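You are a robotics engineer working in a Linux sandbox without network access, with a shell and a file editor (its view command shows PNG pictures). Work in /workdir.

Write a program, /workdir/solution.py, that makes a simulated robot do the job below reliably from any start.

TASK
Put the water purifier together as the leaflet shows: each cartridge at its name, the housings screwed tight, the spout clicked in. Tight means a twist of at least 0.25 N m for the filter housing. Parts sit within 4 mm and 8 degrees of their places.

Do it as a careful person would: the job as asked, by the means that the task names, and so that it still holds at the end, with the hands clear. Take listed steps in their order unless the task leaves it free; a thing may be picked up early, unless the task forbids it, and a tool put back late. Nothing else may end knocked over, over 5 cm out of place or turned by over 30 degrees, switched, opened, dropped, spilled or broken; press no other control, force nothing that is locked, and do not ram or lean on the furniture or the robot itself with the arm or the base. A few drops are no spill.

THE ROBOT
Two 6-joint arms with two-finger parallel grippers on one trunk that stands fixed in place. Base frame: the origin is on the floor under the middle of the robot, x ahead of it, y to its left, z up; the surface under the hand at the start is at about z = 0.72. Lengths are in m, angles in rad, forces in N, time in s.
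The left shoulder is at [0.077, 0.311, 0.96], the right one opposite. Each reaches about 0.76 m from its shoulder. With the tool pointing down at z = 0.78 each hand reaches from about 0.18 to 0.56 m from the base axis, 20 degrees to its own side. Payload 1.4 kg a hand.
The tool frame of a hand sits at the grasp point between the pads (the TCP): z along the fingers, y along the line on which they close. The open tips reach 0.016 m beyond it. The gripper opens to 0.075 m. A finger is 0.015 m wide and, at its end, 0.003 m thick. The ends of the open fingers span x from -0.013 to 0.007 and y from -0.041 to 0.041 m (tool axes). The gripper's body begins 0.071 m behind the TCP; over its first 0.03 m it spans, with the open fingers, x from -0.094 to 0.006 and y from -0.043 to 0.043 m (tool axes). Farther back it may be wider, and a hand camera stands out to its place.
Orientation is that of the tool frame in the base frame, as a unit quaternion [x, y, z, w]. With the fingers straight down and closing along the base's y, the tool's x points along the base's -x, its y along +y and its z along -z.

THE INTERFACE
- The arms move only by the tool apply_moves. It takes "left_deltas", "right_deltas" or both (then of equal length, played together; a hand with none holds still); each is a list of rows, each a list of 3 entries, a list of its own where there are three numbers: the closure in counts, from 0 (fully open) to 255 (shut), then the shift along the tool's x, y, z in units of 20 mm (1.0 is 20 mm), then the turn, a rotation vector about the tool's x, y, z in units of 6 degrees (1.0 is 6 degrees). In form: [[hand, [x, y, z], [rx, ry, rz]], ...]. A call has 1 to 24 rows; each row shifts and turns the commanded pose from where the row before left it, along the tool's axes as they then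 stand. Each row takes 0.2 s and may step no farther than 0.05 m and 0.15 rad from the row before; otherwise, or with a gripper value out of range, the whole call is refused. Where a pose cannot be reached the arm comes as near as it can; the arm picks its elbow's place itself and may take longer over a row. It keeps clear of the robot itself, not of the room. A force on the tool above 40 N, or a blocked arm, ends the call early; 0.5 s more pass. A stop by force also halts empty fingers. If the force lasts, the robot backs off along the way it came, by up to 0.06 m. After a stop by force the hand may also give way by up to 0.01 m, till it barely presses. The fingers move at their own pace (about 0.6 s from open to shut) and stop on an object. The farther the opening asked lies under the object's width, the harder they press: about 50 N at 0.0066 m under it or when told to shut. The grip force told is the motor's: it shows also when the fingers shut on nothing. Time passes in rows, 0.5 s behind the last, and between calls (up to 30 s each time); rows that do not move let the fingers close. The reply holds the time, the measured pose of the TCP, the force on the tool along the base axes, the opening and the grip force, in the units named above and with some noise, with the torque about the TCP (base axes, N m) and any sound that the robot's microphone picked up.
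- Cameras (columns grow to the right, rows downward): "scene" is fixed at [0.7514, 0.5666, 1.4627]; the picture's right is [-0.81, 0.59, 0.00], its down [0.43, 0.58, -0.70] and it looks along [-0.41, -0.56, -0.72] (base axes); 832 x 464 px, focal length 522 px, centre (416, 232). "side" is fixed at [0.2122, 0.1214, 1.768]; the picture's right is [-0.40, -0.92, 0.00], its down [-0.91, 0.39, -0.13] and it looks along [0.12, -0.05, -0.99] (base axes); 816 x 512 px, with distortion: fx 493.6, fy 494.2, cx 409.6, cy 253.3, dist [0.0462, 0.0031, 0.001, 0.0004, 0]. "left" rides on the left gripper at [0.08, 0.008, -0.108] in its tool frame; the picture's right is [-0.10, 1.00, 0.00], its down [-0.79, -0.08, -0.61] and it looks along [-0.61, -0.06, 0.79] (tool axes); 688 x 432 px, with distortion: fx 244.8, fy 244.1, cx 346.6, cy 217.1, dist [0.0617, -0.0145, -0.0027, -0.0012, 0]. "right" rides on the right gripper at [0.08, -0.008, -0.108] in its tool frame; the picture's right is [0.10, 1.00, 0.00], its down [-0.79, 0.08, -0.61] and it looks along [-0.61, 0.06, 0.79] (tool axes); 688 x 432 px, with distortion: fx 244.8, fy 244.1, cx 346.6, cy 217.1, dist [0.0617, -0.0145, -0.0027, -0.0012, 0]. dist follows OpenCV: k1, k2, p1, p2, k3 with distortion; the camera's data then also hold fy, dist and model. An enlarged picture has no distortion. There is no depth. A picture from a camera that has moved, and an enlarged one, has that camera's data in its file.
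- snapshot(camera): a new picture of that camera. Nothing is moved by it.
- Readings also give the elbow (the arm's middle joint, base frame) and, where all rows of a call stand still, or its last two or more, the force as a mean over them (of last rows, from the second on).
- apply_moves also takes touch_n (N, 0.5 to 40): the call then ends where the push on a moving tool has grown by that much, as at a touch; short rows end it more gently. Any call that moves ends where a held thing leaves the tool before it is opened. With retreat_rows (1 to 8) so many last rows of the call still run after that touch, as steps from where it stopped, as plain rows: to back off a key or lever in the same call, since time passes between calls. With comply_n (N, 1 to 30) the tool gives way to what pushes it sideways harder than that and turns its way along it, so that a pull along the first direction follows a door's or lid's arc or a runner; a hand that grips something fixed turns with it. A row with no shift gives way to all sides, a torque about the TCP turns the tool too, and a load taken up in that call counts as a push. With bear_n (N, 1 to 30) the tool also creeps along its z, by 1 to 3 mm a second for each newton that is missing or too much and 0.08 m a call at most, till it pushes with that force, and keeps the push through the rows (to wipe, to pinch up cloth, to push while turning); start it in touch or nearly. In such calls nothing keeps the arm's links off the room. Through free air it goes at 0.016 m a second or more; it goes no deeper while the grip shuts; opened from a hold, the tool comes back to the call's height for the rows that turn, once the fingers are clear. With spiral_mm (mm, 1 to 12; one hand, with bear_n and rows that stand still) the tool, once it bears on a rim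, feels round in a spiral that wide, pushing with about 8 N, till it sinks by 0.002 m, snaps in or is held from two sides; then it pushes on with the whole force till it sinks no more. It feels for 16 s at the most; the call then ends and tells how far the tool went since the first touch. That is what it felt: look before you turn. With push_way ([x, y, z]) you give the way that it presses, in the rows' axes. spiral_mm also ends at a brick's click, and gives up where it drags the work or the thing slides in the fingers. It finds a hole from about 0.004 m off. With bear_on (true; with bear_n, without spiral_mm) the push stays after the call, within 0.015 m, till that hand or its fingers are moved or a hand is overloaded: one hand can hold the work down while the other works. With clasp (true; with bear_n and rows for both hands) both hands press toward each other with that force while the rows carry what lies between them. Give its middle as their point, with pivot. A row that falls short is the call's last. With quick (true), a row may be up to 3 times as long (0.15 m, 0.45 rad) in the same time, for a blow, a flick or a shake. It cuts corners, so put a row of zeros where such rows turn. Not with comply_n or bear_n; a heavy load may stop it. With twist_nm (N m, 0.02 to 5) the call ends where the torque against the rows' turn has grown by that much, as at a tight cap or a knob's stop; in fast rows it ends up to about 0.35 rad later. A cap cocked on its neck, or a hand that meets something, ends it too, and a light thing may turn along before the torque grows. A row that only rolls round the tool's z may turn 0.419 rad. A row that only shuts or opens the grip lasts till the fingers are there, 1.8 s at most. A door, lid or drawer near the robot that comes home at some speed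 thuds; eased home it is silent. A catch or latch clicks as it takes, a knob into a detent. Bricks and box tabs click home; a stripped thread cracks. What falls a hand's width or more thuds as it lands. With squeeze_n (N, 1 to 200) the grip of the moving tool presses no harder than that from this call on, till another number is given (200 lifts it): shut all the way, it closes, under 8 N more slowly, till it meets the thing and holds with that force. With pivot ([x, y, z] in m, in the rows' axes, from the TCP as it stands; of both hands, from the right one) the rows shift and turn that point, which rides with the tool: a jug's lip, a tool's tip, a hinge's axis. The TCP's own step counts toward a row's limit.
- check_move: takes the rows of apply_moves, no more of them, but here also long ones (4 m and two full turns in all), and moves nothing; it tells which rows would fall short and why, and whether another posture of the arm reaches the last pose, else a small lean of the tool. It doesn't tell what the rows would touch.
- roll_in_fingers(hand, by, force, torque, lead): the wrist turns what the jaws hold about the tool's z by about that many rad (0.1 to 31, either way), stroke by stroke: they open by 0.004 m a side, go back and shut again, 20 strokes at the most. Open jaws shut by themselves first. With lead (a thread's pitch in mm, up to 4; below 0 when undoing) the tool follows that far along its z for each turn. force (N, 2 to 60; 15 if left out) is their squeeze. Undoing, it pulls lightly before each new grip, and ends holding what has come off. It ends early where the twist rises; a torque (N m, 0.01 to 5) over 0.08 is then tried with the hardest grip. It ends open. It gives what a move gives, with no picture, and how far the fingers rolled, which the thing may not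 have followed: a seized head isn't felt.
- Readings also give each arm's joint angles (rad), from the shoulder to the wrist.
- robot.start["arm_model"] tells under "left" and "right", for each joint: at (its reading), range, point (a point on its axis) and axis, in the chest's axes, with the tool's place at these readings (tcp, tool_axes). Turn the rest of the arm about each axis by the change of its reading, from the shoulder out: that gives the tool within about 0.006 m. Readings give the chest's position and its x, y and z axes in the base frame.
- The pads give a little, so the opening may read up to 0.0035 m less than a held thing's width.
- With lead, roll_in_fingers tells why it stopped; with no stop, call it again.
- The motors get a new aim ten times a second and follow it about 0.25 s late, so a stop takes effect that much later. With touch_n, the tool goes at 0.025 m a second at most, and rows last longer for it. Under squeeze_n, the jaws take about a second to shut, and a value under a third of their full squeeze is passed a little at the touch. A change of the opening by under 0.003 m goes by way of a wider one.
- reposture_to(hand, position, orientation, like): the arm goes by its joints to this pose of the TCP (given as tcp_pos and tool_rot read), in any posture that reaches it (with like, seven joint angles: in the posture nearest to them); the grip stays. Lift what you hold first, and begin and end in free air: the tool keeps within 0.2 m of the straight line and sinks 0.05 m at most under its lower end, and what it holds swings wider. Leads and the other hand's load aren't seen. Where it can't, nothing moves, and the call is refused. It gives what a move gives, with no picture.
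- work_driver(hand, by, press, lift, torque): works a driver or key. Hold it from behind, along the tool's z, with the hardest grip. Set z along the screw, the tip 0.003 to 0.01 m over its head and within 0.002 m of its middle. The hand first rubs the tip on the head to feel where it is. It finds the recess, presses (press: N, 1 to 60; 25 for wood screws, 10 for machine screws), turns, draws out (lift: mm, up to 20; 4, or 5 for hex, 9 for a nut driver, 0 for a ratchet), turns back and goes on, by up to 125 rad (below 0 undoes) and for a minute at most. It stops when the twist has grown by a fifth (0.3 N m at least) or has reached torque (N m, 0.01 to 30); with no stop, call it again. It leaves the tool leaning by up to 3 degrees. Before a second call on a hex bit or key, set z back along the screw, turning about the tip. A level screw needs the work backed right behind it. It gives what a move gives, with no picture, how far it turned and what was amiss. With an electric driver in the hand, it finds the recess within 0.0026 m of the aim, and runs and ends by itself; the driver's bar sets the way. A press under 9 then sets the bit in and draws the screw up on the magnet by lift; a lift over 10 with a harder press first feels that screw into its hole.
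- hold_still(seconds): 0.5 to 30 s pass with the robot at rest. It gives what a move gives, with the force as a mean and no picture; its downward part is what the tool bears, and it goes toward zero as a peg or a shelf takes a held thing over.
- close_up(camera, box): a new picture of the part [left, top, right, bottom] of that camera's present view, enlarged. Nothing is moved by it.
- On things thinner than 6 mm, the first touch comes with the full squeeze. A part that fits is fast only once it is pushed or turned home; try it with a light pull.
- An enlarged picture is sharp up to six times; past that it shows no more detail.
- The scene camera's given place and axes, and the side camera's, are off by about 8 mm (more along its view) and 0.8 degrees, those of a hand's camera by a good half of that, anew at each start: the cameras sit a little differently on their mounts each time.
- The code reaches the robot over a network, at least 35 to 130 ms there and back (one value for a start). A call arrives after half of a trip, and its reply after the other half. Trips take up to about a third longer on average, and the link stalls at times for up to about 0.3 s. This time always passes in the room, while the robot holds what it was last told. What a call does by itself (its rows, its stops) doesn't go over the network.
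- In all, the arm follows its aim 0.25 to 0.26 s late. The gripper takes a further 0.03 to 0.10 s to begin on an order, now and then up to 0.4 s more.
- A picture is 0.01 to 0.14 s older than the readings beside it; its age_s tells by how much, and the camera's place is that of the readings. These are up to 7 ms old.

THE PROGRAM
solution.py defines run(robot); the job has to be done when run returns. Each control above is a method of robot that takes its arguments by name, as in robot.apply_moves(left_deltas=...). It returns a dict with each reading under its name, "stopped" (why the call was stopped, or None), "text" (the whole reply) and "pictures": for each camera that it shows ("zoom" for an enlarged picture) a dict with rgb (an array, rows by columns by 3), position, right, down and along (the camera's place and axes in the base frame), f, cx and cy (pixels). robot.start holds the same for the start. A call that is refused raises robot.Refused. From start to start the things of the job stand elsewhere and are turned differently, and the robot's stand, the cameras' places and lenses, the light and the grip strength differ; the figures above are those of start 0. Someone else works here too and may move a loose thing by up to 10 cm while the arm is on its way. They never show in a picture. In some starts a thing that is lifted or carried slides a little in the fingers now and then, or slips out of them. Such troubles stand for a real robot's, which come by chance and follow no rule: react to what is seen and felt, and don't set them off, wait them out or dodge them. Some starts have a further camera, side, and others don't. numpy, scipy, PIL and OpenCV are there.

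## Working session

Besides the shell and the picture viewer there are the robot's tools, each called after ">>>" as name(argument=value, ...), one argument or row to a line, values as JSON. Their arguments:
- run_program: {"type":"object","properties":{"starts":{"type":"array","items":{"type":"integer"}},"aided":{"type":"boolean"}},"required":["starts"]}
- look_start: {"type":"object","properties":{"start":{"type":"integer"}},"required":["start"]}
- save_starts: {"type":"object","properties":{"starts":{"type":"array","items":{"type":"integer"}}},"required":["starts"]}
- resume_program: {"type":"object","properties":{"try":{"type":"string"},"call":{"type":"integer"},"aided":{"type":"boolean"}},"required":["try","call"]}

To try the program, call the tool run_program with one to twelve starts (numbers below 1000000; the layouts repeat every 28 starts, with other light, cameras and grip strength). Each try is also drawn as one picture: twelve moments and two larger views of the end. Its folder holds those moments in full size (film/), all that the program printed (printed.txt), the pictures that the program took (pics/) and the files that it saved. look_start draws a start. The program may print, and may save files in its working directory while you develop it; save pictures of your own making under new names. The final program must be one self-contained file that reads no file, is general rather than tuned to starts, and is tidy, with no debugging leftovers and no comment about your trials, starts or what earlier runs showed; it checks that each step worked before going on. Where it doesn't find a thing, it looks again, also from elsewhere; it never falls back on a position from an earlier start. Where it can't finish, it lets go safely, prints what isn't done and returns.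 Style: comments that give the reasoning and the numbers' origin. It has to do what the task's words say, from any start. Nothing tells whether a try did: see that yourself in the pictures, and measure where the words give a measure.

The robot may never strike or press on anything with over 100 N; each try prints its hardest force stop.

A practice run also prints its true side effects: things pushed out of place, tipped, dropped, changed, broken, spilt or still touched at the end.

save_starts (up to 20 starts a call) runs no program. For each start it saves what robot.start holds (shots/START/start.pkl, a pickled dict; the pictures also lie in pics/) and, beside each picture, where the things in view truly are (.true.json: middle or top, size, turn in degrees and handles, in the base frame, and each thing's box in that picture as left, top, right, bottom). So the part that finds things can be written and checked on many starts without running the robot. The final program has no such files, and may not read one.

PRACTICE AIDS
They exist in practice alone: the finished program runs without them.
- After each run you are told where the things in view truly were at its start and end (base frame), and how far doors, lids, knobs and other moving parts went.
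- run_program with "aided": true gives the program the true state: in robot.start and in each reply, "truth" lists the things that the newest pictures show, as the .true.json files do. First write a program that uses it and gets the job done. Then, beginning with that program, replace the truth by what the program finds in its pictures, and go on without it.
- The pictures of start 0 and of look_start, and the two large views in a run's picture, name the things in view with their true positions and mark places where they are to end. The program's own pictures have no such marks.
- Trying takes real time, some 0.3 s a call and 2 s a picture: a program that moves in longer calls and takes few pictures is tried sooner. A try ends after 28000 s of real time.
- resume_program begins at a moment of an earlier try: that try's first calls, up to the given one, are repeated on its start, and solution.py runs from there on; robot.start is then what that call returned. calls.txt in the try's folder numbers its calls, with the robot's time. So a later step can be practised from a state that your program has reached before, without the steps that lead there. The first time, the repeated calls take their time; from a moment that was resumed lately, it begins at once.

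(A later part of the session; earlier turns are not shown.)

```bash
cd /workdir; cat src/20_shapes.py src/30_view.py
```

```text
# ---------------------------------------------------------------- shapes
# A shape lists the edges that an eye sees of it: points, tangents, outward normals, and the step
# in log RGB that is expected across the edge on the way out (zero: any step will do). Sizes were
# measured by fitting these models to enlarged pictures.

LIGHTER = unit([1, 1, 1])
ANY_STEP = np.zeros(3)


def circle(radius, height, spacing, centre=(0, 0)):
    count = int(np.clip(2 * math.pi * radius / spacing, 10, 72))
    angle = (np.arange(count) + 0.5) * 2 * math.pi / count
    out = np.stack([np.cos(angle), np.sin(angle), 0 * angle], 1)
    return np.array([*centre, height]) + radius * out, cross(Z, out), out


def line(start, end, normal, spacing):
    start, end = np.asarray(start, float), np.asarray(end, float)
    count = int(np.clip(length(end - start) / spacing, 1, 40))
    points = start + np.outer((np.arange(count) + 0.5) / count, end - start)
    return points, np.tile(unit(end - start), (count, 1)), np.tile(normal, (count, 1))


def joined(parts):
    """parts: (points, tangents, normals), colour step, and which of the points count."""
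    rows = [np.hstack([*edge, np.tile(step, (len(edge[0]), 1))])[keep] for edge, step, keep in parts]
    return np.split(np.vstack(rows), 4, axis=1)


ALL = slice(None)


def pierces(eye, points, solids, near, far, bore=0.0):
    """Whether the sight lines meet a tube (radius, bottom, top) on the z axis, between the shares
    near and far of the way to the points."""
    ray = points - eye
    rise = np.where(np.abs(ray[:, 2]) < 1e-9, 1e-9, ray[:, 2])
    closest = -(ray[:, :2] @ eye[:2]) / ((ray[:, :2] ** 2).sum(1) + 1e-12)

    def off_axis(share):
        return np.hypot(*(eye[:2] + share[:, None] * ray[:, :2]).T)

    hit = np.zeros(len(points), bool)
    for radius, bottom, top in solids:
        a, b = (bottom - eye[2]) / rise, (top - eye[2]) / rise
        first, last = np.maximum(np.minimum(a, b), near), np.minimum(np.maximum(a, b), far)
        meets = (first < last) & (off_axis(np.clip(closest, first, last)) < radius)
        hit |= meets & (np.maximum(off_axis(first), off_axis(last)) > bore) if bore else meets
    return hit


def flanks(eye, radius, bottom, top, spacing):
    """The two straight lines in the outline of a cylinder."""
    away = math.hypot(eye[0], eye[1])
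    outs = [about_z(heading(eye) + way * math.acos(radius / away))[:, 0] for way in (-1, 1) if away > radius]
    return [line(out * radius + Z * bottom, out * radius + Z * top, out, spacing) for out in outs]


def rim(eye, spacing, radius, height, chamfer, up, outward=1):
    """A cylinder's rim, and the part of it over which the sight line grazes."""
    points, tangents, out = circle(radius, height, spacing)
    out = out * outward
    sideways, endways = ((eye - points) * out).sum(1), (eye[2] - height) * up
    normals = unit(out * abs(endways) + Z * up * np.abs(sideways)[:, None])
    steep = (np.abs(sideways) < abs(endways))[:, None]
    return (points - chamfer * np.where(steep, Z * up, out), tangents, normals), sideways * endways < 0


def block(frame, half_x, half_y, bottom, top, radius=0.0):
    """An obstacle: a prism on the frame's z axis over an oblong that is widened by the radius."""
    return frame, (half_x, half_y, bottom, top, radius)


class Lathe:
    """A stack of cylinders (radius, bottom, top) with chamfered rims; z = 0 is its foot.

    outline is the colour step across its outline; marks are circles (radius, height) drawn on it.
    plain is the share of its edge points at which a good fit finds an edge.
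    """

    bore, plain = 0.0, 0.85

    def __init__(self, solids, chamfers, outline, marks=()):
        self.solids, self.chamfers, self.outline, self.marks = solids, chamfers, outline, marks
        self.radius, self.height = max(solid[0] for solid in solids), solids[-1][2]
        self.middle, self.reach = Z * self.height / 2, math.hypot(self.radius, self.height / 2)

    def blocks(self, at):
        return [block(at, 0, 0, bottom, top, radius) for radius, bottom, top in self.solids]

    def distance(self, eye):
        return length(eye - self.middle)

    def screens(self, at):
        """What hides other things in a picture."""
        return [(at, self.solids, self.bore)]

    def balls(self):
        inset = min(0.6 * self.radius, self.height / 2)
        heights = np.linspace(inset, self.height - inset, math.ceil(self.height / self.radius))
        return np.array([[0, 0, z, self.radius] for z in heights])

    def stance(self, tilt, yaw, floor):
        """Its pose at rest on a floor, with the axis tilted towards the heading yaw and the middle over the origin."""
        rot = about_z(yaw) @ about_y(tilt)
        lowest = min(z * math.cos(tilt) - radius * math.sin(tilt) for radius, *ends in self.solids for z in ends)
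        return pose(rot, Z * (floor - lowest) - rot @ self.middle * [1, 1, 0])

    def probes(self):
        """Points well inside it, and points just outside."""
        inside, outside = [], [[-0.012 * Z, (self.height + 0.012) * Z]]
        for z in np.linspace(0.005, self.height - 0.005, 4):
            radius = next(radius for radius, bottom, top in self.solids if z <= top)
            inside.append(circle(0.6 * radius, z, 1)[0][::3])
            outside.append(circle(radius + 0.011, z, 1)[0][::2])
        return np.vstack(inside), np.vstack(outside)

    def edges(self, eye, spacing):
        parts = []
        for (radius, bottom, top), chamfer in zip(self.solids, self.chamfers):
            found = [rim(eye, spacing, radius, height, chamfer, up) for height, up in ((bottom, -1), (top, 1))
                     if (radius, height) not in self.marks]
            if top - bottom > 0.005:
                found += [(edge, True) for edge in flanks(eye, radius, bottom + 0.001, top - 0.001, spacing)]
            for edge, grazed in found:
                clear = ~pierces(eye, edge[0] + 0.0012 * edge[2], self.solids, 0, 9)
                parts.append((edge, self.outline, grazed & clear))
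        for radius, height in self.marks:
            edge = circle(radius, height, spacing)
            off = 0.0003 * edge[2] + Z * 0.0003 * np.sign(height - self.middle[2])
            parts.append((edge, ANY_STEP, ~pierces(eye, edge[0] + off, self.solids, 0, 1)))
        return joined(parts)


class Hoop(Lathe):
    """A seal ring: its bore is part of its outline."""

    def __init__(self, bore, *arguments):
        super().__init__(*arguments)
        self.bore = bore

    def balls(self):
        return np.column_stack([circle(self.bore - 0.003, self.height / 2, 1)[0], [0.008] * 10])

    def probes(self):
        return (circle((self.bore + self.radius) / 2, self.height / 2, 0.01)[0],
                np.vstack([circle(radius, self.height / 2, 1)[0] for radius in (0.012, 0.04)]))

    def edges(self, eye, spacing):
        rims = [rim(eye, spacing, radius, height, self.chamfers[0], up, outward)
                for radius, outward in ((self.radius, 1), (self.bore, -1))
                for height, up in ((0, -1), (self.height, 1))]
        return joined([(edge, self.outline, grazed) for edge, grazed in rims])


class Spout(Lathe):
    """Stem and sleeve on the z axis, and a tube that arches over towards -y. Only its edges
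    between the heights low and high are fitted."""

    tube, arch, shank, tail, plain = 0.004, 0.028, 0.169, 0.012, 0.75

    def __init__(self, low=-1.0, high=1.0):
        super().__init__([(0.005, 0, 0.018), (0.009, 0.018, 0.048)], [0.0005, 0.001], ANY_STEP)
        self.height, self.middle, self.reach = self.shank + self.arch + self.tube, Z * 0.12, 0.12
        self.low, self.high = low, high

    def blocks(self, at):
        return super().blocks(at) + [
            block(at, 0, 0, 0, self.shank, self.tube),
            block(at @ pose(at=-Y * self.arch), 0, self.arch, self.shank - self.tail, self.height, self.tube)]

    def balls(self):
        points = np.vstack([np.outer(np.arange(0.005, 0.05, 0.012), Z), next(self.centre_line(0.012))])
        return np.column_stack([points, [self.radius] * len(points)])

    def probes(self):
        shank = np.outer(np.arange(0.03, self.shank, 0.012), Z)
        return shank, np.vstack([circle(0.016, z, 1)[0][::2] for z in shank[::2, 2]])

    def centre_line(self, spacing):
        """Points and tangents of the tube."""
        angle = np.arange(0, math.pi, max(spacing, 0.002) / self.arch)
        out = np.stack([0 * angle, np.cos(angle), np.sin(angle)], 1)
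        top, end = Z * self.shank, Z * self.shank - Y * 2 * self.arch
        pieces = [line(Z * (self.solids[-1][2] + 0.004), top, X, spacing)[:2],
                  (top + self.arch * (out - Y), cross(X, out)), line(end, end - Z * self.tail, X, spacing)[:2]]
        return map(np.vstack, zip(*pieces))

    def edges(self, eye, spacing):
        points, tangents = self.centre_line(spacing)
        sight = eye - points
        out = unit(cross(tangents, sight))
        # Where the tube runs along the line of sight it has no clear outline.
        across = np.abs((unit(sight) * tangents).sum(1)) < 0.97
        tube = joined([((points + way * self.tube * out, tangents, way * out), ANY_STEP, across) for way in (-1, 1)])
        columns = [np.vstack(pair) for pair in zip(super().edges(eye, spacing), tube)]
        return [column[(columns[0][:, 2] > self.low) & (columns[0][:, 2] < self.high)] for column in columns]


class StoredSpout(Spout):
    """The spout as it comes: its stem in a square block, sagging towards the arch."""

    half_width, deep, sag = 0.02, 0.019, 0.023

    def __init__(self):
        super().__init__(low=0.02)

    def stance(self, tilt, yaw, floor):
        return upright(0, 0, TABLE + 0.013, yaw) @ pose(about_x(self.sag))

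    def blocks(self, at):
        return super().blocks(at) + [block(at, self.half_width, self.half_width, -0.005, self.deep)]

    def edges(self, eye, spacing):
        sides = []
        for rot in about_x(-self.sag) @ about_z(np.arange(4) * math.pi / 2):
            ends = [rot @ [self.half_width, way * 0.9 * self.half_width, self.deep] for way in (-1, 1)]
            edge = line(*ends, rot[:, 0], spacing * 0.6)
            sides.append((edge, ANY_STEP, ~pierces(eye, edge[0], self.solids + [(self.tube, 0, self.shank)], 0, 1)))
        return [np.vstack(pair) for pair in zip(super().edges(eye, spacing), joined(sides))]


class Base:
    """Origin in the middle of the footprint, x towards the spout's socket, the labels at -y."""

    half_length, half_width, corner, bevel, top = 0.1397, 0.0547, 0.0186, 0.0029, 0.03
    necks = [(-0.098, 0.008), (-0.014, 0.008), (0.07, 0.008)]
    neck_radius, neck_bore, neck_chamfer, neck_top, neck_floor = 0.02352, 0.01935, 0.001, 0.044, 0.0311
    peg_radius, peg_top = 0.005, 0.05
    socket, socket_radius, socket_bore, socket_top = (0.1219, 0.032), 0.0095, 0.00607, 0.0499
    squares, square_half = [(-0.04495, -0.03995), (0.03905, -0.03995)], (0.0052, 0.00683)
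    middle, reach, plain = Z * top, 0.15, 0.85
    to_wood = unit([0.5, -0.1, -0.85])

    def distance(self, eye):
        return 1.4 * abs(eye[2] - self.top)

    def screens(self, at):
        posts = [(centre, self.neck_radius, self.neck_top) for centre in self.necks]
        posts.append((self.socket, self.socket_radius, self.socket_top))
        return [(at @ upright(*centre, 0), [(radius, self.top, top)], 0) for centre, radius, top in posts]

    def blocks(self, at):
        slab = block(at, self.half_length - self.corner, self.half_width - self.corner, 0, self.top, self.corner)
        return [slab] + [block(where, 0, 0, low, high, radius) for where, [(radius, low, high)], _ in self.screens(at)]

    def neck_edges(self, eye, spacing):
        """Edges of a neck at the origin. Its chamfer and inner parts count only in a close view."""
        close = spacing < 0.0012
        lighter = ANY_STEP if close else LIGHTER
        points, tangents, out = circle(self.neck_bore + self.neck_chamfer, self.neck_top, spacing)
        slope = self.neck_chamfer * (out + Z)
        shown = (unit(eye - points) * (Z - out)).sum(1) * self.neck_chamfer / spacing
        wide = shown > 0.6
        parts = [(circle(self.neck_radius, self.neck_top, spacing), -lighter, ALL),
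                 ((points - slope * ((shown > 0) & ~wide)[:, None] / 2, tangents, out), lighter, ALL),
                 ((points - slope, tangents, out), ANY_STEP, wide)]
        if close:
            wall, peg = [(self.neck_radius, 0, self.neck_top)], [(self.peg_radius + 0.0005, 0, self.peg_top)]
            floor = circle(self.neck_bore, self.neck_floor, spacing)
            parts.append((floor, ANY_STEP, ~pierces(eye, floor[0] - 0.0005 * floor[2], wall, 0, 1, self.neck_bore)
                          & ~pierces(eye, floor[0], peg, 0, 1)))
            parts += [(edge, ANY_STEP, ~pierces(eye, edge[0], wall, 0, 1, self.neck_bore))
                      for edge in flanks(eye, self.peg_radius, self.neck_floor + 0.003, self.peg_top - 0.003, spacing)]
            parts += [(edge, ANY_STEP, ALL)
                      for edge in flanks(eye, self.neck_radius, self.top + 0.003, self.neck_top - 0.001, spacing)]
        return parts

    def edges(self, eye, spacing):
        parts = []
        for centre in np.column_stack([self.necks, np.zeros(3)]):
            for (points, *ways), step, keep in self.neck_edges(eye - centre, spacing):
                parts.append(((points + centre, *ways), step, keep))
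        for radius in (self.socket_radius, self.socket_bore):
            parts.append((circle(radius, self.socket_top, spacing / 2, self.socket), ANY_STEP, ALL))
        for (x, y), way in itertools.product(self.squares, (-1, 1)):
            middle, wide, deep = np.array([x, y, self.top]), X * self.square_half[0], Y * self.square_half[1]
            for out, along in ((wide * way, deep * 0.8), (deep * way, wide * 0.8)):
                parts.append((line(middle + out - along, middle + out + along, unit(out), spacing / 2), LIGHTER, ALL))
        # The far sides of the top show against the table; the near ones fade into the wall.
        long, wide = self.half_length - self.corner, self.half_width - self.corner
        points, tangents, out = circle(self.corner, 0, spacing)
        border = [(points + np.sign(out) * [long, wide, 0], tangents, out)]
        for way in (-1, 1):
            border.append(line([-long, way * self.half_width, 0], [long, way * self.half_width, 0], way * Y, spacing))
            border.append(line([way * self.half_length, -wide, 0], [way * self.half_length, wide, 0], way * X, spacing))
        for points, tangents, out in border:
            core = points - out * self.bevel + Z * (self.top - self.bevel)
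            sideways, above = ((eye - core) * out).sum(1), eye[2] - self.top
            normals = unit(out * above - Z * sideways[:, None])
            parts.append(((core + self.bevel * normals, tangents, normals), self.to_wood, sideways < 0))
        return joined(parts)


class Leaflet:
    """An A3 sheet that leans back on a stand; origin in the middle of its lower edge, y to the back."""

    sheet, radius = pose(about_x(-0.468)), 0.2

    def blocks(self, at):
        return [block(at @ self.sheet @ pose(at=Y * 0.04), 0.21, 0.04, -0.02, 0.302, 0.004)]

    def probes(self):
        """The drawings of its two rows of panels; its blank lower strip and the table beside it."""
        drawings = [[x + dx, 0, z] for x in (-0.152, -0.051, 0.051, 0.152) for dx in (-0.025, 0, 0.025)
                    for z in (0.055, 0.08, 0.19)]
        blank = [[x, 0, z] for x in (-0.235, 0.235) for z in (0.03, 0.055, 0.08)] + [
            [x, 0, z] for x in (-0.03, 0.07, 0.13, 0.17) for z in (0.022, 0.115)]
        return carry(self.sheet, drawings), np.vstack([carry(self.sheet, blank), line([-0.2, -0.02, 0], [0.2, -0.02, 0], Z, 0.04)[0]])


class Fingers:
    """Both fingers in the tool frame; y counts outwards from a finger's pad."""

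    outer = np.array([[0.006, 0.002, 0.0145], [0.006, 0.007, -0.0123], [0.0061, 0.0224, -0.0488]])
    inner = np.array([[-0.0023, -0.0002, 0.0156], [-0.0122, -0.0004, 0.0069], [-0.0428, 0.0013, -0.0287]])
    end = np.array([[0.005, 0.0003, 0.0154], [0.005, 0.0013, 0.0154]])
    root = np.array([[0.006, 0.0245, -0.062], [0.006, 0.0245, -0.072], [-0.03, 0.024, -0.08], [-0.08, 0.002, -0.062]])
    middle = np.zeros(3)

    def __init__(self, opening):
        self.opening = opening

    def distance(self, eye):
        return length(eye)

    def placed(self, points, way):
        return (points + Y * self.opening / 2) * [1, way, 1]

    def edges(self, eye, spacing):
        parts = []
        for way in (-1, 1):
            for points, normal in ((self.outer, Y * way), (self.inner, -X - Y * way), (self.end, Z)):
                points = self.placed(points, way)
                for start, end in zip(points, points[1:]):
                    dense = spacing if normal is not Z else 0.0003
                    parts.append((line(start, end, unit(normal), dense), LIGHTER, ALL))
        return joined(parts)

    def outlines(self):
        """Polygons that cover the hand as its camera sees it."""
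        polygon = np.vstack([self.end, self.outer, self.root, self.inner[::-1]])
        body = np.array([[0.006, -0.05, -0.058], [0.006, 0.05, -0.058], [0.006, 0.05, -0.13], [0.006, -0.05, -0.13]])
        return [self.placed(polygon, -1), self.placed(polygon, 1), body]


BASE, LEAFLET = Base(), Leaflet()
RING = Hoop(0.02415, [(0.0277, 0, 0.005)], [0.00075], unit([-1, 1, 0]))
PLUG = Lathe([(0.005, 0, 0.011), (0.014, 0.011, 0.0142), (0.00735, 0.0142, 0.0274)], [0.0007, 0.0003, 0.0013], unit([-1, -1, 2]))
HOUSING = Lathe([(0.027, 0, 0.0154), (0.0258, 0.0154, 0.1159), (0.0255, 0.1159, 0.1283), (0.0223, 0.1283, 0.132)],
                [0.0002, 0, 0, 0], unit([1, 0, -1]),
                [(0.027, 0.0154), (0.0255, 0.1159), (0.0255, 0.1283), (0.0223, 0.132)])
SPOUT, STORED_SPOUT, SPOUT_FOOT = Spout(), StoredSpout(), Spout(high=0.11)


def cartridge(outline, cap=0.01794, body=0.0174, deep=0.0059, bore=0.0064):
    """Its end caps are glossy and mirror the room, so no colour step is expected at their rims."""
    marks = [(cap, 0), (cap, deep), (cap, 0.1 - deep), (cap, 0.1), (bore, 0), (bore, 0.1)]
    return Lathe([(cap, 0, deep), (body, deep, 0.1 - deep), (cap, 0.1 - deep, 0.1)], [0] * 3, outline, marks)


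CARTRIDGES = {"sediment": cartridge(ANY_STEP), "carbon": cartridge(LIGHTER),
              "mineral": cartridge(unit([1, -1, 0]))}


# ---------------------------------------------------------------- fitting shapes to pictures

# In log RGB an edge's step does not depend on the brightness or the colour of the light.
LOG = np.log(np.arange(256, dtype=np.float32) + 12)


def sample(image, pixels):
    """Bilinear samples at an (n, m, 2) array of pixels."""
    pixels = np.asarray(pixels, np.float32)
    return cv2.remap(image, pixels[..., 0], pixels[..., 1], cv2.INTER_LINEAR, borderMode=cv2.BORDER_REPLICATE)


def expected_part(changes, steps):
    """The part of each change in colour that goes the expected way, or its size if any way will do."""
    ones = np.ones(3, np.float32)
    return np.where(steps.any(-1), (changes * np.float32(steps)) @ ones, np.sqrt((changes * changes) @ ones))


class Sighting:
    """A shape's pose in a camera frame, and how firmly the edges hold it there.

    For another pose, root @ difference(other, pose) + offset is the misfit in standard deviations.
    support is the share of the shape's visible edge points that found an edge; count their number.
    """

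    def __init__(self, found, root, offset, support, count):
        self.pose, self.root, self.offset, self.support, self.count = found, root, offset, support, count

    def misfit(self, other):
        return self.root @ difference(other, self.pose) + self.offset


class View:
    """One picture of a hand camera."""

    def __init__(self, arm, picture):
        self.arm, self.q, self.opening = arm, arm.q, arm.opening
        rough = np.array([picture["right"], picture["down"], picture["along"]]).T
        left, _, right = np.linalg.svd(rough)
        self.mount = inverse(forward(arm.side, self.q)[0]) @ pose(left @ right, picture["position"])
        self.f, self.centre = picture["f"], np.array([picture["cx"], picture["cy"]]) - 0.5
        self.rgb = np.ascontiguousarray(picture["rgb"], np.uint8)
        self.size = np.array(self.rgb.shape[1::-1])
        self.hidden, self.classes, self.edges, self.sightings, self.play = None, None, {}, [], np.zeros(6)

    def forget(self):
        """Free the picture; the sightings stay."""
        self.rgb = self.hidden = self.classes = self.edges = None

    def pixels(self, points):
        return self.centre + self.f * points[..., :2] / np.maximum(points[..., 2:], 1e-3)

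    def blurred(self, width, rows=ALL, columns=ALL):
        return cv2.GaussianBlur(cv2.LUT(self.rgb[rows, columns], LOG), (0, 0), width)

    def probe(self, spots, width):
        """Log colours at an (n, m, 2) array of pixels, blurring only the part of the picture they span."""
        flat = spots.reshape(-1, 2)
        low = np.clip(flat.min(0) - 3 * width - 1, 0, self.size - 2).astype(int)
        high = np.clip(flat.max(0) + 3 * width + 2, low + 2, self.size).astype(int)
        return sample(self.blurred(max(width, 0.7), slice(low[1], high[1]), slice(low[0], high[0])), spots - low)

    def hide_hand(self, tool, margin):
        """Mask the gripper, given the tool's pose in the camera frame and a margin in m."""
        mask = np.zeros(self.rgb.shape[:2], np.uint8)
        for polygon in Fingers(self.opening).outlines():
            corners = np.clip(self.pixels(carry(tool, polygon)), -9000, 9000).round().astype(np.int32)
            cv2.fillPoly(mask, [corners], 1)
            cv2.polylines(mask, [corners], True, 1, int(2 * margin * self.f / length(tool[:3, 3])) + 3)
        self.hidden = mask > 0

    def shows(self, pixels, masked=True):
        inside = ((pixels > 3) & (pixels < self.size - 4)).all(-1)
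        if not masked:
            return inside
        at = np.clip(pixels.round(), 0, self.size - 1).astype(int)
        return inside & ~self.hidden[at[..., 1], at[..., 0]]

    def outline(self, shape, at, blockers, thin=1):
        """The shape's visible edge points: own coordinates, pixels, picture normals, colour steps."""
        eye = inverse(at)[:3, 3]
        # An outline hardly changes while the eye moves by a fiftieth of its distance.
        if shape not in self.edges or length(eye - self.edges[shape][0]) > 0.02 * shape.distance(eye):
            self.edges[shape] = eye, shape.edges(eye, 4 * shape.distance(eye) / self.f)
        own, tangents, normals, steps = (column[::thin] for column in self.edges[shape][1])
        points = carry(at, own)
        pixels = self.pixels(points)
        along = unit(self.pixels(points + 1e-4 * tangents @ at[:3, :3].T) - pixels)
        out = self.pixels(points + 1e-4 * normals @ at[:3, :3].T) - pixels
        across = np.stack([along[:, 1], -along[:, 0]], 1)
        across *= np.where((across * out).sum(1) < 0, -1, 1)[:, None]
        keep = self.shows(pixels, not isinstance(shape, Fingers)) & (points[:, 2] > 0.02)
        for where, solids, bore in blockers:
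            back, margin = inverse(where), 0.0003 if bore else 0.0012
            keep &= ~pierces(back[:3, 3], carry(back, points), [(r + margin, a, b) for r, a, b in solids], 0, 0.99,
                             max(bore - margin, 0))
        return own[keep], pixels[keep], across[keep], steps[keep]

    def profiles(self, pixels, across, steps, reach, pitch, blur):
        """Offsets along the normals, the slope of the expected kind there, and where it peaks."""
        offsets = np.arange(-reach - pitch, reach + 1.01 * pitch, pitch)
        along = np.stack([-across[:, 1], across[:, 0]], 1)[:, None]
        spots = pixels[:, None] + offsets[:, None] * across[:, None]
        profile = sum(np.split(self.probe(np.vstack([spots + k * along for k in (-1.2, 0, 1.2)]), blur), 3)) / 3
        slope = (profile[:, 2:] - profile[:, :-2]) / (2 * pitch)
        score = expected_part(slope, steps[:, None])
        peak = np.zeros(score.shape, bool)
        # Grain alone gives slopes of up to about 0.01 a pixel.
        peak[:, 1:-1] = (score[:, 1:-1] >= score[:, 2:]) & (score[:, 1:-1] > np.maximum(score[:, :-2], 0.012))
        return offsets[1:-1], score, peak

    def find_edges(self, pixels, across, steps, reach):
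        """Offset along each normal to the best edge of the expected kind, and whether there is one."""
        pitch = max(0.5, reach / 10)
        offsets, score, peak = self.profiles(pixels, across, steps, reach, pitch, reach / 7)
        merit = peak * np.sqrt(np.clip(score, 0, 0.25)) * np.exp(-(offsets / reach) ** 2)
        best, row = np.clip(merit.argmax(1), 1, len(offsets) - 2), np.arange(len(pixels))
        before, top, after = score[row, best - 1], score[row, best], score[row, best + 1]
        vertex = np.clip(0.5 * (before - after) / np.minimum(before - 2 * top + after, -1e-9), -1, 1)
        return offsets[best] + pitch * vertex, merit.max(1) > 0

    def vote(self, shape, at, reach, blockers=()):
        """Shift the shape by up to reach (m), also in depth, to where most of its points have an edge.

        Faint edges count like strong ones, which tells the right one among close parallel edges.
        """
        own, pixels, across, steps = self.outline(shape, at, blockers)
        if len(own) < 8:
            return at
        points = carry(at, own)
        middle = points.mean(0)
        wide = reach * self.f / middle[2]
        ticks = np.linspace(-reach, reach, 1 + 2 * min(10, math.ceil(wide / 1.3)))
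        grid = np.stack(np.meshgrid(ticks, ticks, np.linspace(-reach, reach, 5)), -1).reshape(-1, 3)
        shifts = grid[np.hypot(grid[:, 0], grid[:, 1]) <= reach] @ np.array([X, Y, unit(middle)])
        offsets, score, peak = self.profiles(pixels, across, steps, wide + 4, 0.5, 0.7)
        votes = cv2.GaussianBlur(peak * np.minimum(score / 0.04, 1), (9, 1), 2.0)
        index = np.clip((shifts @ self.pull(points, across).T - offsets[0]) * 2 + 0.5, 0, len(offsets) - 1)
        scores = votes[np.arange(len(own)), index.astype(int)].sum(1) * (1 - 0.1 * (shifts ** 2).sum(1) / reach ** 2)
        return shifted(at, shifts[scores.argmax()])

    def pull(self, points, across):
        """Pixels that edge points go along their normals for each metre that they are shifted."""
        return np.column_stack([across, -(across * points[:, :2]).sum(1) / points[:, 2]]) * self.f / points[:, 2:]

    def slide(self, shape, at, reach, blockers=(), steps_out=8):
        """Shift the shape across the picture, by up to reach (m), to where its edges fit best.

        Returns the pose and a score between -1 and 1.
        """
        _, pixels, across, steps = self.outline(shape, at, blockers, 2)
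        if len(pixels) < 8:
            return at, 0.0
        depth = carry(at, shape.middle)[2]
        pitch = max(1.0, reach * self.f / depth / steps_out)
        ticks = np.arange(-steps_out, steps_out + 1) * pitch
        shifts = np.stack(np.meshgrid(ticks, ticks), -1).reshape(-1, 2)
        shifts = shifts[np.hypot(*shifts.T) <= reach * self.f / depth + 1]
        spots, gap = np.float32(pixels + shifts[:, None]), np.float32(across * max(1.2, pitch))
        rise = np.subtract(*np.split(self.probe(np.vstack([spots + gap, spots - gap]), 0.7 * pitch), 2))
        scores = np.clip(expected_part(rise, steps) / 0.15, -1, 1).mean(1)
        best = scores.argmax()
        return shifted(at, np.append(shifts[best] * depth / self.f, 0)), float(scores[best])

    def fit(self, shape, guess, spread, blockers=(), reaches=(4, 3, 2, 2)):
        """Fit the shape's pose in the camera frame. spread: 6 x 6 covariance of the guess."""
        at, prior = guess, np.zeros((7, 7))
        # A seventh unknown is how far blur and sharpening push all edges outwards (pixels).
        prior[:6, :6], prior[6, 6], swell = np.linalg.inv(spread), 1 / 0.3 ** 2, 0.0
        for reach in reaches:
            own, pixels, across, steps = self.outline(shape, at, blockers)
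            if len(own) < 8:
                return None
            offsets, found = self.find_edges(pixels, across, steps, reach)
            targets = pixels + offsets[:, None] * across
            # Neighbouring edge points err alike, so many of them tell little more than 25 do.
            noise = 0.35 * math.sqrt(max(1.0, found.sum() / 25))
            for width in (reach / 2, reach / 4, reach / 4):
                points = carry(at, own)
                errors = ((self.pixels(points) - targets) * across).sum(1) + swell
                pull = self.pull(points, across)
                effect = np.column_stack([cross(points - at[:3, 3], pull), pull, np.ones(len(own))])
                weighted = effect * (found / (1 + (errors / width) ** 2) / noise ** 2)[:, None]
                information, slope = weighted.T @ effect, weighted.T @ errors
                step = -np.linalg.solve(information + prior, slope + prior @ np.append(difference(at, guess), swell))
                at, swell, slope = nudged(at, step[:6]), swell + step[6], slope + information @ step
        link = information[:6, 6] / (information[6, 6] + prior[6, 6])
        slope = slope[:6] - link * (slope[6] + prior[6, 6] * swell)
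        values, vectors = np.linalg.eigh(information[:6, :6] - np.outer(link, information[6, :6]))
        roots = np.sqrt(np.maximum(values, 1e-3))
        good = found & (np.abs(errors) < np.maximum(1.0, 0.00022 * self.f / points[:, 2]))
        return Sighting(at, roots[:, None] * vectors.T, vectors.T @ slope / roots, good.mean(), int(good.sum()))
```

```bash
cd /workdir; cat src/60_room.py src/70_parts.py src/80_eyes.py src/82_hands.py
```

```text
# ---------------------------------------------------------------- keeping clear
# The arm and what it holds are balls (x, y, z, radius); the room is made of blocks.

# y is how far a finger's outer face lies from its pad.
FINGER_BALLS = np.array([[0.002, 0.003, 0.0115, 0.0042], [-0.002, 0.004, 0.004, 0.008], [-0.005, 0.007, -0.008, 0.011],
                         [-0.006, 0.014, -0.026, 0.012], [-0.025, 0.012, -0.026, 0.012], [-0.008, 0.028, -0.05, 0.016],
                         [-0.035, 0.028, -0.05, 0.016], [-0.066, 0.03, -0.064, 0.022]])
BODY_BALLS = np.array([[x, y * way, z, radius] for way in (-1, 1) for x, y, z, radius in (
    (-0.018, 0.022, -0.09, 0.026), (-0.07, 0.022, -0.09, 0.026), (-0.044, 0.032, -0.112, 0.034))]
    + [[-0.044, 0, -0.166, 0.038], [0.04, 0, -0.125, 0.022], [0.083, 0, -0.113, 0.024]])
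WHOLE_HAND = np.array([[-0.02, 0, -0.03, 0.065], [-0.005, 0, -0.11, 0.1]])

# The robot's own platform and shoulders, as check_move shows them.
TRUNK = [block(upright(0, 0, 0), 0.15, 0.4, 0.5, 0.858), block(upright(0, 0, 0), 0.05, 0.1, 0.5, 1.6)] + [
    block(upright(0.06, 0.3 * side, 0), 0, 0, 0.5, 1.01, 0.05) for side in SIDE.values()]


def hand_balls(opening):
    fingers = FINGER_BALLS.copy()
    fingers[:, 1] += opening / 2 - fingers[:, 3]
    return np.vstack([np.stack([fingers, fingers * [1, -1, 1, 1]], 1).reshape(-1, 4), BODY_BALLS])


def moved_balls(frame, balls):
    return np.column_stack([carry(frame, balls[:, :3]), balls[:, 3]])


def arm_balls(chart, side, q, on_tool):
    """Centres and radii of the balls on the tool, then of the forearm, for a stack of joint readings."""
    tool, origins, _ = forward(side, q + chart.errors[side][OFFSETS])
    elbow, cuff = origins[..., 2:3, :], origins[..., 3:4, :]
    forearm = cuff + np.linspace(0, 0.8, 5)[:, None] * (elbow - cuff)
    centres = np.concatenate([carry(chart.tool(side, q), on_tool[:, :3]), carry(chart.mount(side), forearm)], -2)
    return centres, np.append(on_tool[:, 3], [0.04] * 5)


def gaps(centres, radii, blocks, most=0.05):
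    """Distance of each ball from the nearest block, up to most."""
    points = centres.reshape(-1, 3)
    least = np.full(len(points), most + np.max(radii))
    low, high = points.min(0) - least[0], points.max(0) + least[0]
    for frame, (half_x, half_y, bottom, top, radius) in blocks:
        middle = carry(frame, Z * (bottom + top) / 2)
        extent = np.abs(frame[:3, :3]) @ [half_x + radius, half_y + radius, (top - bottom) / 2]
        if (middle + extent > low).all() and (middle - extent < high).all():
            x, y, z = np.abs((points - middle) @ frame[:3, :3]).T
            out = np.hypot(np.maximum(x - half_x, 0), np.maximum(y - half_y, 0)) - radius
            over = z - (top - bottom) / 2
            apart = np.where((out > 0) & (over > 0), np.hypot(out, over), np.maximum(out, over))
            least = np.minimum(least, apart)
    return np.minimum(least.reshape(centres.shape[:-1]) - radii, most)


def find_way(clearance, start, goal, margin=0.022):
    """Joint vectors that lead from start to goal with the margin kept, except close to both ends.

    Searches a random road map, and checks a road only when it lies on the shortest way.
    """
    levers = np.array([0.4, 0.4, 0.35, 0.25, 0.2, 0.08])
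    ends = np.array([start, goal])
    at_ends = clearance(ends) - 0.003

    def clear(q):
        away = np.linalg.norm((q[:, None] - ends) * levers, axis=2)
        return clearance(q) > np.minimum(margin, (at_ends + 0.15 * away).min(1))

    def passable(a, b):
        return clear(np.linspace(a, b, 3 + int(length((b - a) * levers) / 0.015))).all()

    if passable(start, goal):
        return [goal]
    dice = np.random.default_rng(0)
    for count, scatter in ((120, 0.2), (300, 0.4)):
        share = np.clip(dice.uniform(-0.4, 1.4, (count, 1)), 0, 1)
        # Leaning the shoulder back raises the hand, which is where the room is.
        nodes = start + share * (goal - start) + dice.normal(0, scatter, (count, 6)) - [0, 0.2, 0, 0, 0, 0]
        nodes = np.clip(nodes, LOW + 0.08, HIGH - 0.08)
        nodes = np.vstack([ends, nodes[clear(nodes)]])
        apart = np.linalg.norm((nodes[:, None] - nodes) * levers, axis=2)
        queue, reached = [(apart[0, k] + apart[k, 1], apart[0, k], k, [0]) for k in range(2, len(nodes))], {0}
        heapq.heapify(queue)
        for _ in range(8 * count):
            if not queue:
                break
            _, gone, node, before = heapq.heappop(queue)
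            if node in reached or not passable(nodes[before[-1]], nodes[node]):
                continue
            if passable(nodes[node], goal):
                return list(nodes[before[1:] + [node, 1]])
            reached.add(node)
            for k in np.argsort(apart[node] + apart[1] + 9 * np.isin(np.arange(len(nodes)), [1, *reached]))[:25]:
                # Each further corner counts as 5 cm of way.
                further = gone + apart[node, k] + 0.05
                heapq.heappush(queue, (further + apart[k, 1], further, k, before + [node]))
    raise Trouble("no clear way for the arm")


# ---------------------------------------------------------------- the parts and how they are held

TIP_CORNERS = np.array([[0.006, 0, 0.0155], [-0.0023, 0, 0.0156], [-0.0122, 0, 0.0069]])
SPINS = pose(about_z(np.radians(np.arange(0, 360, 10))))


class Grip:
    """Holds are poses of the tool in the part's frame: a height on its axis that lies at the point
    pad between the fingers, and a lean about the line on which they close.

    A lean of 10 to 25 degrees lets the camera see the foot of the part best. Leaning the other
    way, or by over 60 degrees, it does not see where the part goes: such holds cannot fit it.
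    """

    def __init__(self, width, squeeze, stand_off, places, leans, spins=(0,), by_tips=False):
        self.width, self.squeeze, self.stand_off, self.pad = width, squeeze, stand_off, places[0][1]
        holds, leaning, costs = [], [], []
        for (height, pad, cost), lean, spin in itertools.product(places, np.radians(leans), np.radians(spins)):
            rot = hand_axes(spin, lean)
            lowest = ((TIP_CORNERS - pad) @ rot[2]).min() if by_tips else 0
            hold = pose(rot, Z * (height - lowest) - rot @ pad)
            # The gripper's body begins 0.071 m behind the TCP.
            if by_tips or carry(inverse(hold), circle(width / 2, 0, 1)[0])[:, 2].min() > -0.062:
                holds.append(hold)
                leaning.append(lean)
                costs.append(cost)
        self.holds, self.leans, self.costs = np.array(holds), np.array(leaning), np.array(costs)
        self.fitting_costs = np.where((self.leans >= 0) & (self.leans < 1.1),
                                      2 * np.maximum(0.15 - self.leans, 0) + 2.5 * np.maximum(self.leans - 0.42, 0), np.inf)


LEANS = [-135, -120, -105, -90, -75, -60, -45, -30, -15, 0, 10, 20, 30, 40, 50, 60, 75, 90, 105, 120, 135]
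# Points between the pads, in the middle of their width, from deep in the hand to near the tips.
DEEP, MIDDLE, SHALLOW, TIP = np.array([[-0.004, 0, -0.001], [-0.003, 0, 0.004], [0, 0, 0.009], [0.001, 0, 0.012]])
RING_GRIP = Grip(0.055, 45, 0.03, [(-0.001, TIP, 0), (0.0015, TIP, 0.5)], [0, 10, 20, 30, 40], by_tips=True)
PLUG_GRIP = Grip(0.015, 20, 0.035, [(0.0162, SHALLOW, 0)], LEANS[5:-5], by_tips=True)
CARTRIDGE_GRIP = Grip(0.0346, 25, 0.055, [(0.07, MIDDLE, 0), (0.05, MIDDLE, 0.1), (0.05, SHALLOW, 0.4)], LEANS[1:-1])
HOUSING_GRIP = Grip(0.0512, 30, 0.065, [(0.108, DEEP, 0), (0.075, DEEP, 0.15), (0.066, SHALLOW, 0.4)], LEANS)
SPOUT_GRIP = Grip(0.008, 50, 0.075, [(0.152, DEEP, 0)], [0, 10, 20, 25, 30, 40, 50], [-90, 90])


class Part:
    """A part lies about (mark), is in a hand (holder, hold, in_hand; it came from origin), or has
    been fitted (seat, a pose on the base).

    tilts are those of its axis (degrees) at which it can rest, floors the heights it may rest on.
    """

    def __init__(self, name, shape, grip=None, colour=None, tilts=(0,), floors=(TABLE + 0.004,)):
        self.name, self.shape, self.grip, self.colour, self.tilts, self.floors = name, shape, grip, colour, tilts, floors
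        self.mark = self.holder = self.hold = self.in_hand = self.origin = self.seat = None
        self.turns = 0.0

    def stances(self, yaws):
        """Its poses at rest around the origin, with this many headings of a tilted axis."""
        return [self.shape.stance(math.radians(tilt), yaw, floor) for tilt in self.tilts for floor in self.floors
                for yaw in np.arange(yaws if tilt % 180 else 1) * 2 * math.pi / yaws]

    def rivals(self, at):
        """The poses that colour alone cannot tell from this one."""
        middle = carry(at, self.shape.middle)
        if isinstance(self.shape, Spout):
            return list(about_axis(at[:3, 3], at, np.radians(np.arange(0, 360, 15))))
        if self.shape is PLUG:
            return [shifted(stance, middle * [1, 1, 0]) for stance in self.stances(12)]
        if self.shape is RING and middle[2] > TABLE + 0.024:
            # On a neck it may be wedged (by up to 8 degrees) or hang from the rim (16).
            return [upright(*middle[:2], TABLE + BASE.top)] + [
                shifted(RING.stance(tilt, yaw, TABLE + BASE.top), middle * [1, 1, 0])
                for tilt in np.radians([8, 16]) for yaw in np.arange(8) * math.pi / 4]
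        if abs(at[2, 2]) > 0.5:
            return [at]
        turns = np.add.outer([0, math.pi] if self.shape is HOUSING else [0], [-0.13, 0, 0.13]).ravel()
        return list(about_axis(middle, at, turns))


def ease(q, gap):
    """Cost of a posture from its room to the joint limits and to other things (m), and a bent wrist."""
    room = leeway(q)
    costs = (0.03 / np.maximum(room - 0.04, 1e-3) + 0.004 / (np.abs(gap) + 0.002)
             + 0.25 * (q[..., 4] - math.pi / 2) ** 2 + 0.03 * q[..., 5] ** 2)
    return np.where((room > 0.07) & (gap > 0), costs, np.inf)
# ---------------------------------------------------------------- seeing

class Eyes:
    """Keeps track of where the base and the parts are."""

    def __init__(self, link):
        self.link, self.chart = link, Map()
        self.arms = [Arm(link, name) for name in SIDE]
        self.lenses = {arm: View(arm, link.readings["pictures"][arm.name]) for arm in self.arms}
        self.base = Part("base", BASE)
        self.rings = [Part("seal ring", RING, RING_GRIP, "red", floors=TABLE + np.array([0.002, 0.016, BASE.top]))
                      for _ in range(3)]
        self.cartridges = [Part(name + " cartridge", CARTRIDGES[name], CARTRIDGE_GRIP, colour, (0, 90))
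                           for name, colour in (("sediment", "white"), ("carbon", "black"), ("mineral", "green"))]
        self.plugs = [Part("end plug", PLUG, PLUG_GRIP, "yellow", (0, 53, 117, 180)) for _ in range(3)]
        self.housings = [Part("housing", HOUSING, HOUSING_GRIP, "blue", (0, 90.7)) for _ in range(3)]
        self.spout = Part("spout", STORED_SPOUT, SPOUT_GRIP, "chrome")
        self.parts = self.rings + self.cartridges + self.plugs + self.housings + [self.spout]
        self.fixtures, self.vacated, self.bare, self.tours = [], [], None, 0

    def tool(self, arm):
        return self.chart.tool(arm.side, arm.q)

    def where(self, part):
        if part.holder:
            return self.tool(part.holder) @ part.in_hand
        if part.mark:
            return part.mark.pose
        return None if part.seat is None else self.base.mark.pose @ part.seat

    def known(self, *but):
        """The things whose place is known, with their poses."""
        placed = [(part, self.where(part)) for part in [self.base] + self.parts if part not in but]
        return [(part, at) for part, at in placed if at is not None]

    def picture(self, arm, points=None):
        """An enlarged picture that takes in these points of the room, or all but the lens's rim."""
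        lens = self.lenses[arm]
        size, middle = lens.size * 0.884, lens.size * [0.5, 0.442]
        if points is not None:
            pixels = lens.pixels(carry(inverse(self.tool(arm) @ self.chart.on_hand(lens)), points))
            low, high = np.clip(pixels.min(0) - 12, 0, lens.size), np.clip(pixels.max(0) + 12, 0, lens.size)
            size = lens.size * np.clip(((high - low) / lens.size).max(), 0.22, 0.884)
            middle = np.clip((low + high) / 2, size / 2, lens.size - size / 2)
        box = [int(edge) for edge in (*(middle - size / 2), *(middle + size / 2))]
        view = View(arm, self.link.call("close_up", camera=arm.name, box=box)["pictures"]["zoom"])
        view.hide_hand(inverse(self.chart.on_hand(view)), 0.0015 if self.chart.fingers else 0.007)
        return view

    def screens(self, view, part, at):
        """What may hide a part that has this pose in the view's camera frame."""
        back, middle = inverse(self.chart.camera(view)), carry(at, part.shape.middle)
        found = []
        for where, solids, bore in (screen for other, there in self.known(part) for screen in other.shape.screens(back @ there)):
            (radius, bottom, _), top = solids[0], solids[-1][2]
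            centre = carry(where, Z * (bottom + top) / 2)
            wide = math.hypot(radius, (top - bottom) / 2) / length(centre) + (part.shape.reach + 0.02) / length(middle)
            if length(unit(centre) - unit(middle)) < 1.2 * wide:
                found.append((where, solids, bore))
        return found

    def sight(self, view, part, at, spread, slip=0.008):
        """Fit a part near the pose where it is expected in the camera frame, or return None."""
        shape, screens = part.shape, self.screens(view, part, at)
        pixel = shape.distance(inverse(at)[:3, 3]) / view.f

        def starts():
            yield view.vote(shape, at, 0.003, screens)
            slid = view.slide(shape, at, slip, screens)[0]
            # From coarse to fine, beginning at 4 mm, for when the part is also turned.
            rough = view.fit(shape, slid, spread, screens, np.geomspace(np.clip(0.004 / pixel, 4, 24), 4, 4))
            if rough:
                yield view.vote(shape, rough.pose, 0.002, screens)
            if not rough or best is None or best.support > 0.5:
                yield view.vote(shape, best.pose if best and best.support > 0.65 else slid, 0.006, screens)

        best = None
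        for start in starts():
            fit = view.fit(shape, start, spread, screens)
            if fit and fit.count >= 14 and fit.support > (best.support if best else 0):
                best = fit
                if fit.support > shape.plain:
                    break
        return best if best and best.support > shape.plain - 0.2 else None

    def sight_mark(self, view, part, mark):
        at, spread = self.chart.expect(view, mark.pose, mark.spread + spread_of(0.03, 0.003))
        sighting = self.sight(view, part, at, spread, min(0.02, 2 * math.sqrt(spread[3, 3] + spread[4, 4])))
        note("observe", part.name, sighting and (round(sighting.support, 2), sighting.count), view=view,
             shape=part.shape, at=sighting.pose if sighting else at, screens=self.screens(view, part, at))
        return sighting

    def observe(self, view, part):
        """Add what the view shows of a thing that lies about; if it has moved, start it afresh."""
        mark = part.mark
        sighting = self.sight_mark(view, part, mark)
        if sighting is None:
            return False
        at, spread = self.chart.expect(view, mark.pose, mark.spread)
        misfit = sighting.misfit(at)
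        surprise = math.sqrt(misfit @ np.linalg.solve(sighting.root @ spread @ sighting.root.T + np.eye(6), misfit))
        note("  surprise", round(surprise, 1), "shift", (sighting.pose[:3, 3] - at[:3, 3]) * 1e3)
        if surprise > 6:
            part.mark = resting(part.shape, mark.pose, 0.01)
        self.chart.add(view, part.mark, sighting)
        return True

    def observe_held(self, view, part):
        on_hand = self.chart.on_hand(view)
        into = both(on_hand[:3, :3].T)
        # The pads fix the part's axis between them; along them it may slide and pivot.
        pivot = lever_effect(part.in_hand[:3, 3] - part.grip.pad)
        spread = into @ pivot @ spread_of([0.01, 0.06, 0.02], [0.002, 0.0006, 0.002]) @ pivot.T @ into.T
        sighting = None
        for pivoted in (0, 0.12, -0.12, 0.25, -0.25):
            at = inverse(on_hand) @ pose(about_y(pivoted), part.grip.pad) @ shifted(part.in_hand, -part.grip.pad)
            fit = self.sight(view, part, at, spread)
            if fit and (sighting is None or fit.support > sighting.support):
                sighting = fit
            if sighting and sighting.support > 0.8:
                break
        note("held", part.name, sighting and (round(sighting.support, 2), sighting.count,
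             difference(on_hand @ sighting.pose, part.in_hand) * 1e3), view=view,
             shape=part.shape, at=sighting.pose if sighting else at, screens=self.screens(view, part, at))
        if sighting:
            part.in_hand = on_hand @ sighting.pose
        return sighting is not None

    def look(self, arm, points, things):
        """Take a picture of the points and bring these things up to date. Returns those seen."""
        view = self.picture(arm, points)
        seen = [part for part in things if part.holder and self.observe_held(view, part)]
        seen += [part for part in things if part.mark and self.observe(view, part)]
        if view.sightings:
            self.chart.solve()
        view.forget()
        return seen


def resting(shape, at, doubt, floor_doubt=0.004):
    """A landmark for a thing that rests near this pose, the doubts (m) being how far off it may be."""
    if shape is BASE:
        return Landmark(upright(at[0, 3], at[1, 3], TABLE, heading(at[:3, 0])),
                        spread_of([0.0005, 0.0005, 0.2], [doubt, doubt, 0.0002]))
    if stands(at):
        return Landmark(at if shape is STORED_SPOUT else pose(swing(at[:3, 2], Z) @ at[:3, :3], at[:3, 3]),
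                        spread_of([0.015, 0.015, 0.2], [doubt, doubt, floor_doubt]))
    return Landmark(at, spread_of(0.1, [doubt, doubt, floor_doubt]))


def stands(at):
    return bool(at[2, 2] > 0.996)


def widened(points, margin):
    return np.vstack([points + way * margin for way in np.vstack([np.eye(3), -np.eye(3)])])


def corners(shape, at, margin=0.0):
    """Points that span a shape."""
    balls = moved_balls(at, shape.balls())
    return widened(balls[:, :3], balls[:, 3:] + margin)
# ---------------------------------------------------------------- moving

def lookout(side, bearing, out, yaw):
    """A tool pose above everything on the table: bearing (degrees outwards) and distance from the
    shoulder, and the hand's yaw. Far out the arm keeps this height only with the hand tilted."""
    swung = about_z(math.radians(bearing) * side)
    rot = swung @ about_y(-np.interp(out, [0.2, 0.3, 0.42], [0.05, 0.1, 0.26])) @ hand_axes(math.radians(yaw) * side)
    return pose(rot, shoulder(side) + swung @ [out, 0, 0.05])


PARKED = (25, 0.27, 0)
# Heights above which a hand clears the parts on the table, and a carried part the boards.
OVER_PARTS, OVER_BOARDS = TABLE + 0.16, TABLE + 0.065


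class Hands(Eyes):
    """Takes the hands to things without touching others."""

    def obstacles(self, arm, *but, parked=False):
        """All that is in an arm's way; the other arm is where it is now, or where it parks."""
        blocks = self.fixtures + [one for part, at in self.known(*but) if part.holder is not arm
                                  for one in part.shape.blocks(at)]
        for other in self.arms:
            if other is not arm:
                q = self.chart.joints(other.side, lookout(other.side, *PARKED)) if parked else other.q
                centres, radii = arm_balls(self.chart, other.side, q, WHOLE_HAND)
                blocks += [block(pose(at=at), 0, 0, -radius, radius, radius) for at, radius in zip(centres, radii)]
        return blocks

    def held_by(self, arm):
        return next((part for part in self.parts if part.holder is arm), None)

    def clearance(self, arm, q, on_tool, blocks):
        """Least gap for each of a stack of joint readings; the boards count as a floor."""
        centres, radii = arm_balls(self.chart, arm.side, q, on_tool)
        floor = np.full(len(radii), TABLE + 0.024)
        floor[:2 * len(FINGER_BALLS)] = floor[2 * len(FINGER_BALLS) + len(BODY_BALLS):] = TABLE
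        least = np.minimum(gaps(centres, radii, blocks), centres[..., 2] - radii - floor).min(-1)
        return np.minimum(least, gaps(centres[..., :-4, :], radii[:-4], TRUNK).min(-1))

    def travel(self, arm, goal, opening=None):
        """Go to a tool pose through free air: up, across, and down."""
        held = self.held_by(arm)
        on_tool = hand_balls(max(arm.opening, opening or 0))
        if held:
            on_tool = np.vstack([on_tool, moved_balls(held.in_hand, held.shape.balls())])
        clearance = functools.partial(self.clearance, arm, on_tool=on_tool, blocks=self.obstacles(arm))

        def upwards(tool):
            balls = moved_balls(tool, on_tool)
            need = (OVER_BOARDS if held else OVER_PARTS) - (balls[:, 2] - balls[:, 3]).min()
            count = 1 + max(0, round(need / 0.03)) * (length((self.tool(arm) - goal)[:3, 3]) > 0.06)
            q = self.chart.joints(arm.side, shifted(tool, np.outer(np.arange(count) * 0.03, Z)))
            gap = clearance(q)
            free = (leeway(q) > 0.05) & (gap > min(gap[0], 0.015) - 0.003)
            return list(q[:1 + np.append(free[1:], False).argmin()])

        up, down = upwards(self.tool(arm)), upwards(goal)
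        if leeway(down[0]) < 0:
            raise Trouble("a place is out of reach")
        way = up[1:] + find_way(clearance, up[-1], down[-1]) + down[-2::-1]
        note("travel", arm.name, len(up), len(way), len(down), goal[:3, 3])
        if opening is not None:
            arm.ask_opening(opening)
        arm.follow(way)

    def park(self, arm):
        goal = lookout(arm.side, *PARKED)
        if length((self.tool(arm) - goal)[:3, 3]) > 0.06:
            self.travel(arm, goal)

    def make_room(self, arm):
        for other in self.arms:
            if other is not arm:
                self.park(other)

    def glide(self, arm, goals, pace=0.012, **options):
        """Go to a tool pose, or through a stack of them, along straight lines."""
        tools = [self.tool(arm)]
        for goal in np.reshape(goals, (-1, 4, 4)):
            start, step = tools[-1], difference(goal, tools[-1])
            count = 1 + int(max(length(step[3:]) / 0.02, length(step[:3]) / 0.12))
            tools += [nudged(start, step * (k + 1) / count) for k in range(count)]
        path = self.chart.joints(arm.side, np.array(tools[1:]))
        if leeway(path).min() < min(-0.1, leeway(arm.q)) or (path < LOW).any() or (path > HIGH).any():
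            raise Trouble("a place is out of reach")
        arm.follow(list(path), pace, **options)

    def settle(self, arm, goal, point, way, tolerance):
        """Bring a point of the tool exactly to where the goal pose has it."""
        if length(difference(goal, self.tool(arm))[3:]) > 0.004:
            self.glide(arm, goal, 0.006)
        before = carry(self.tool(arm), point) - carry(goal, point)
        calls = len(self.link.robot.log)
        arm.settle(self.chart.joints(arm.side, goal), point, way, tolerance)
        note("settle", before * 1e3, "->", (carry(self.tool(arm), point) - carry(goal, point)) * 1e3,
             np.degrees(difference(self.tool(arm), goal)[:3]), len(self.link.robot.log) - calls)

    def over(self, part, place, height=0.0):
        """The tool pose that has the held part on the axis of this pose, and this high above it."""
        now = self.where(part)
        return pose(swing(now[:3, 2], place[:3, 2]) @ now[:3, :3], place[:3, 3] + Z * height) @ inverse(part.in_hand)
```

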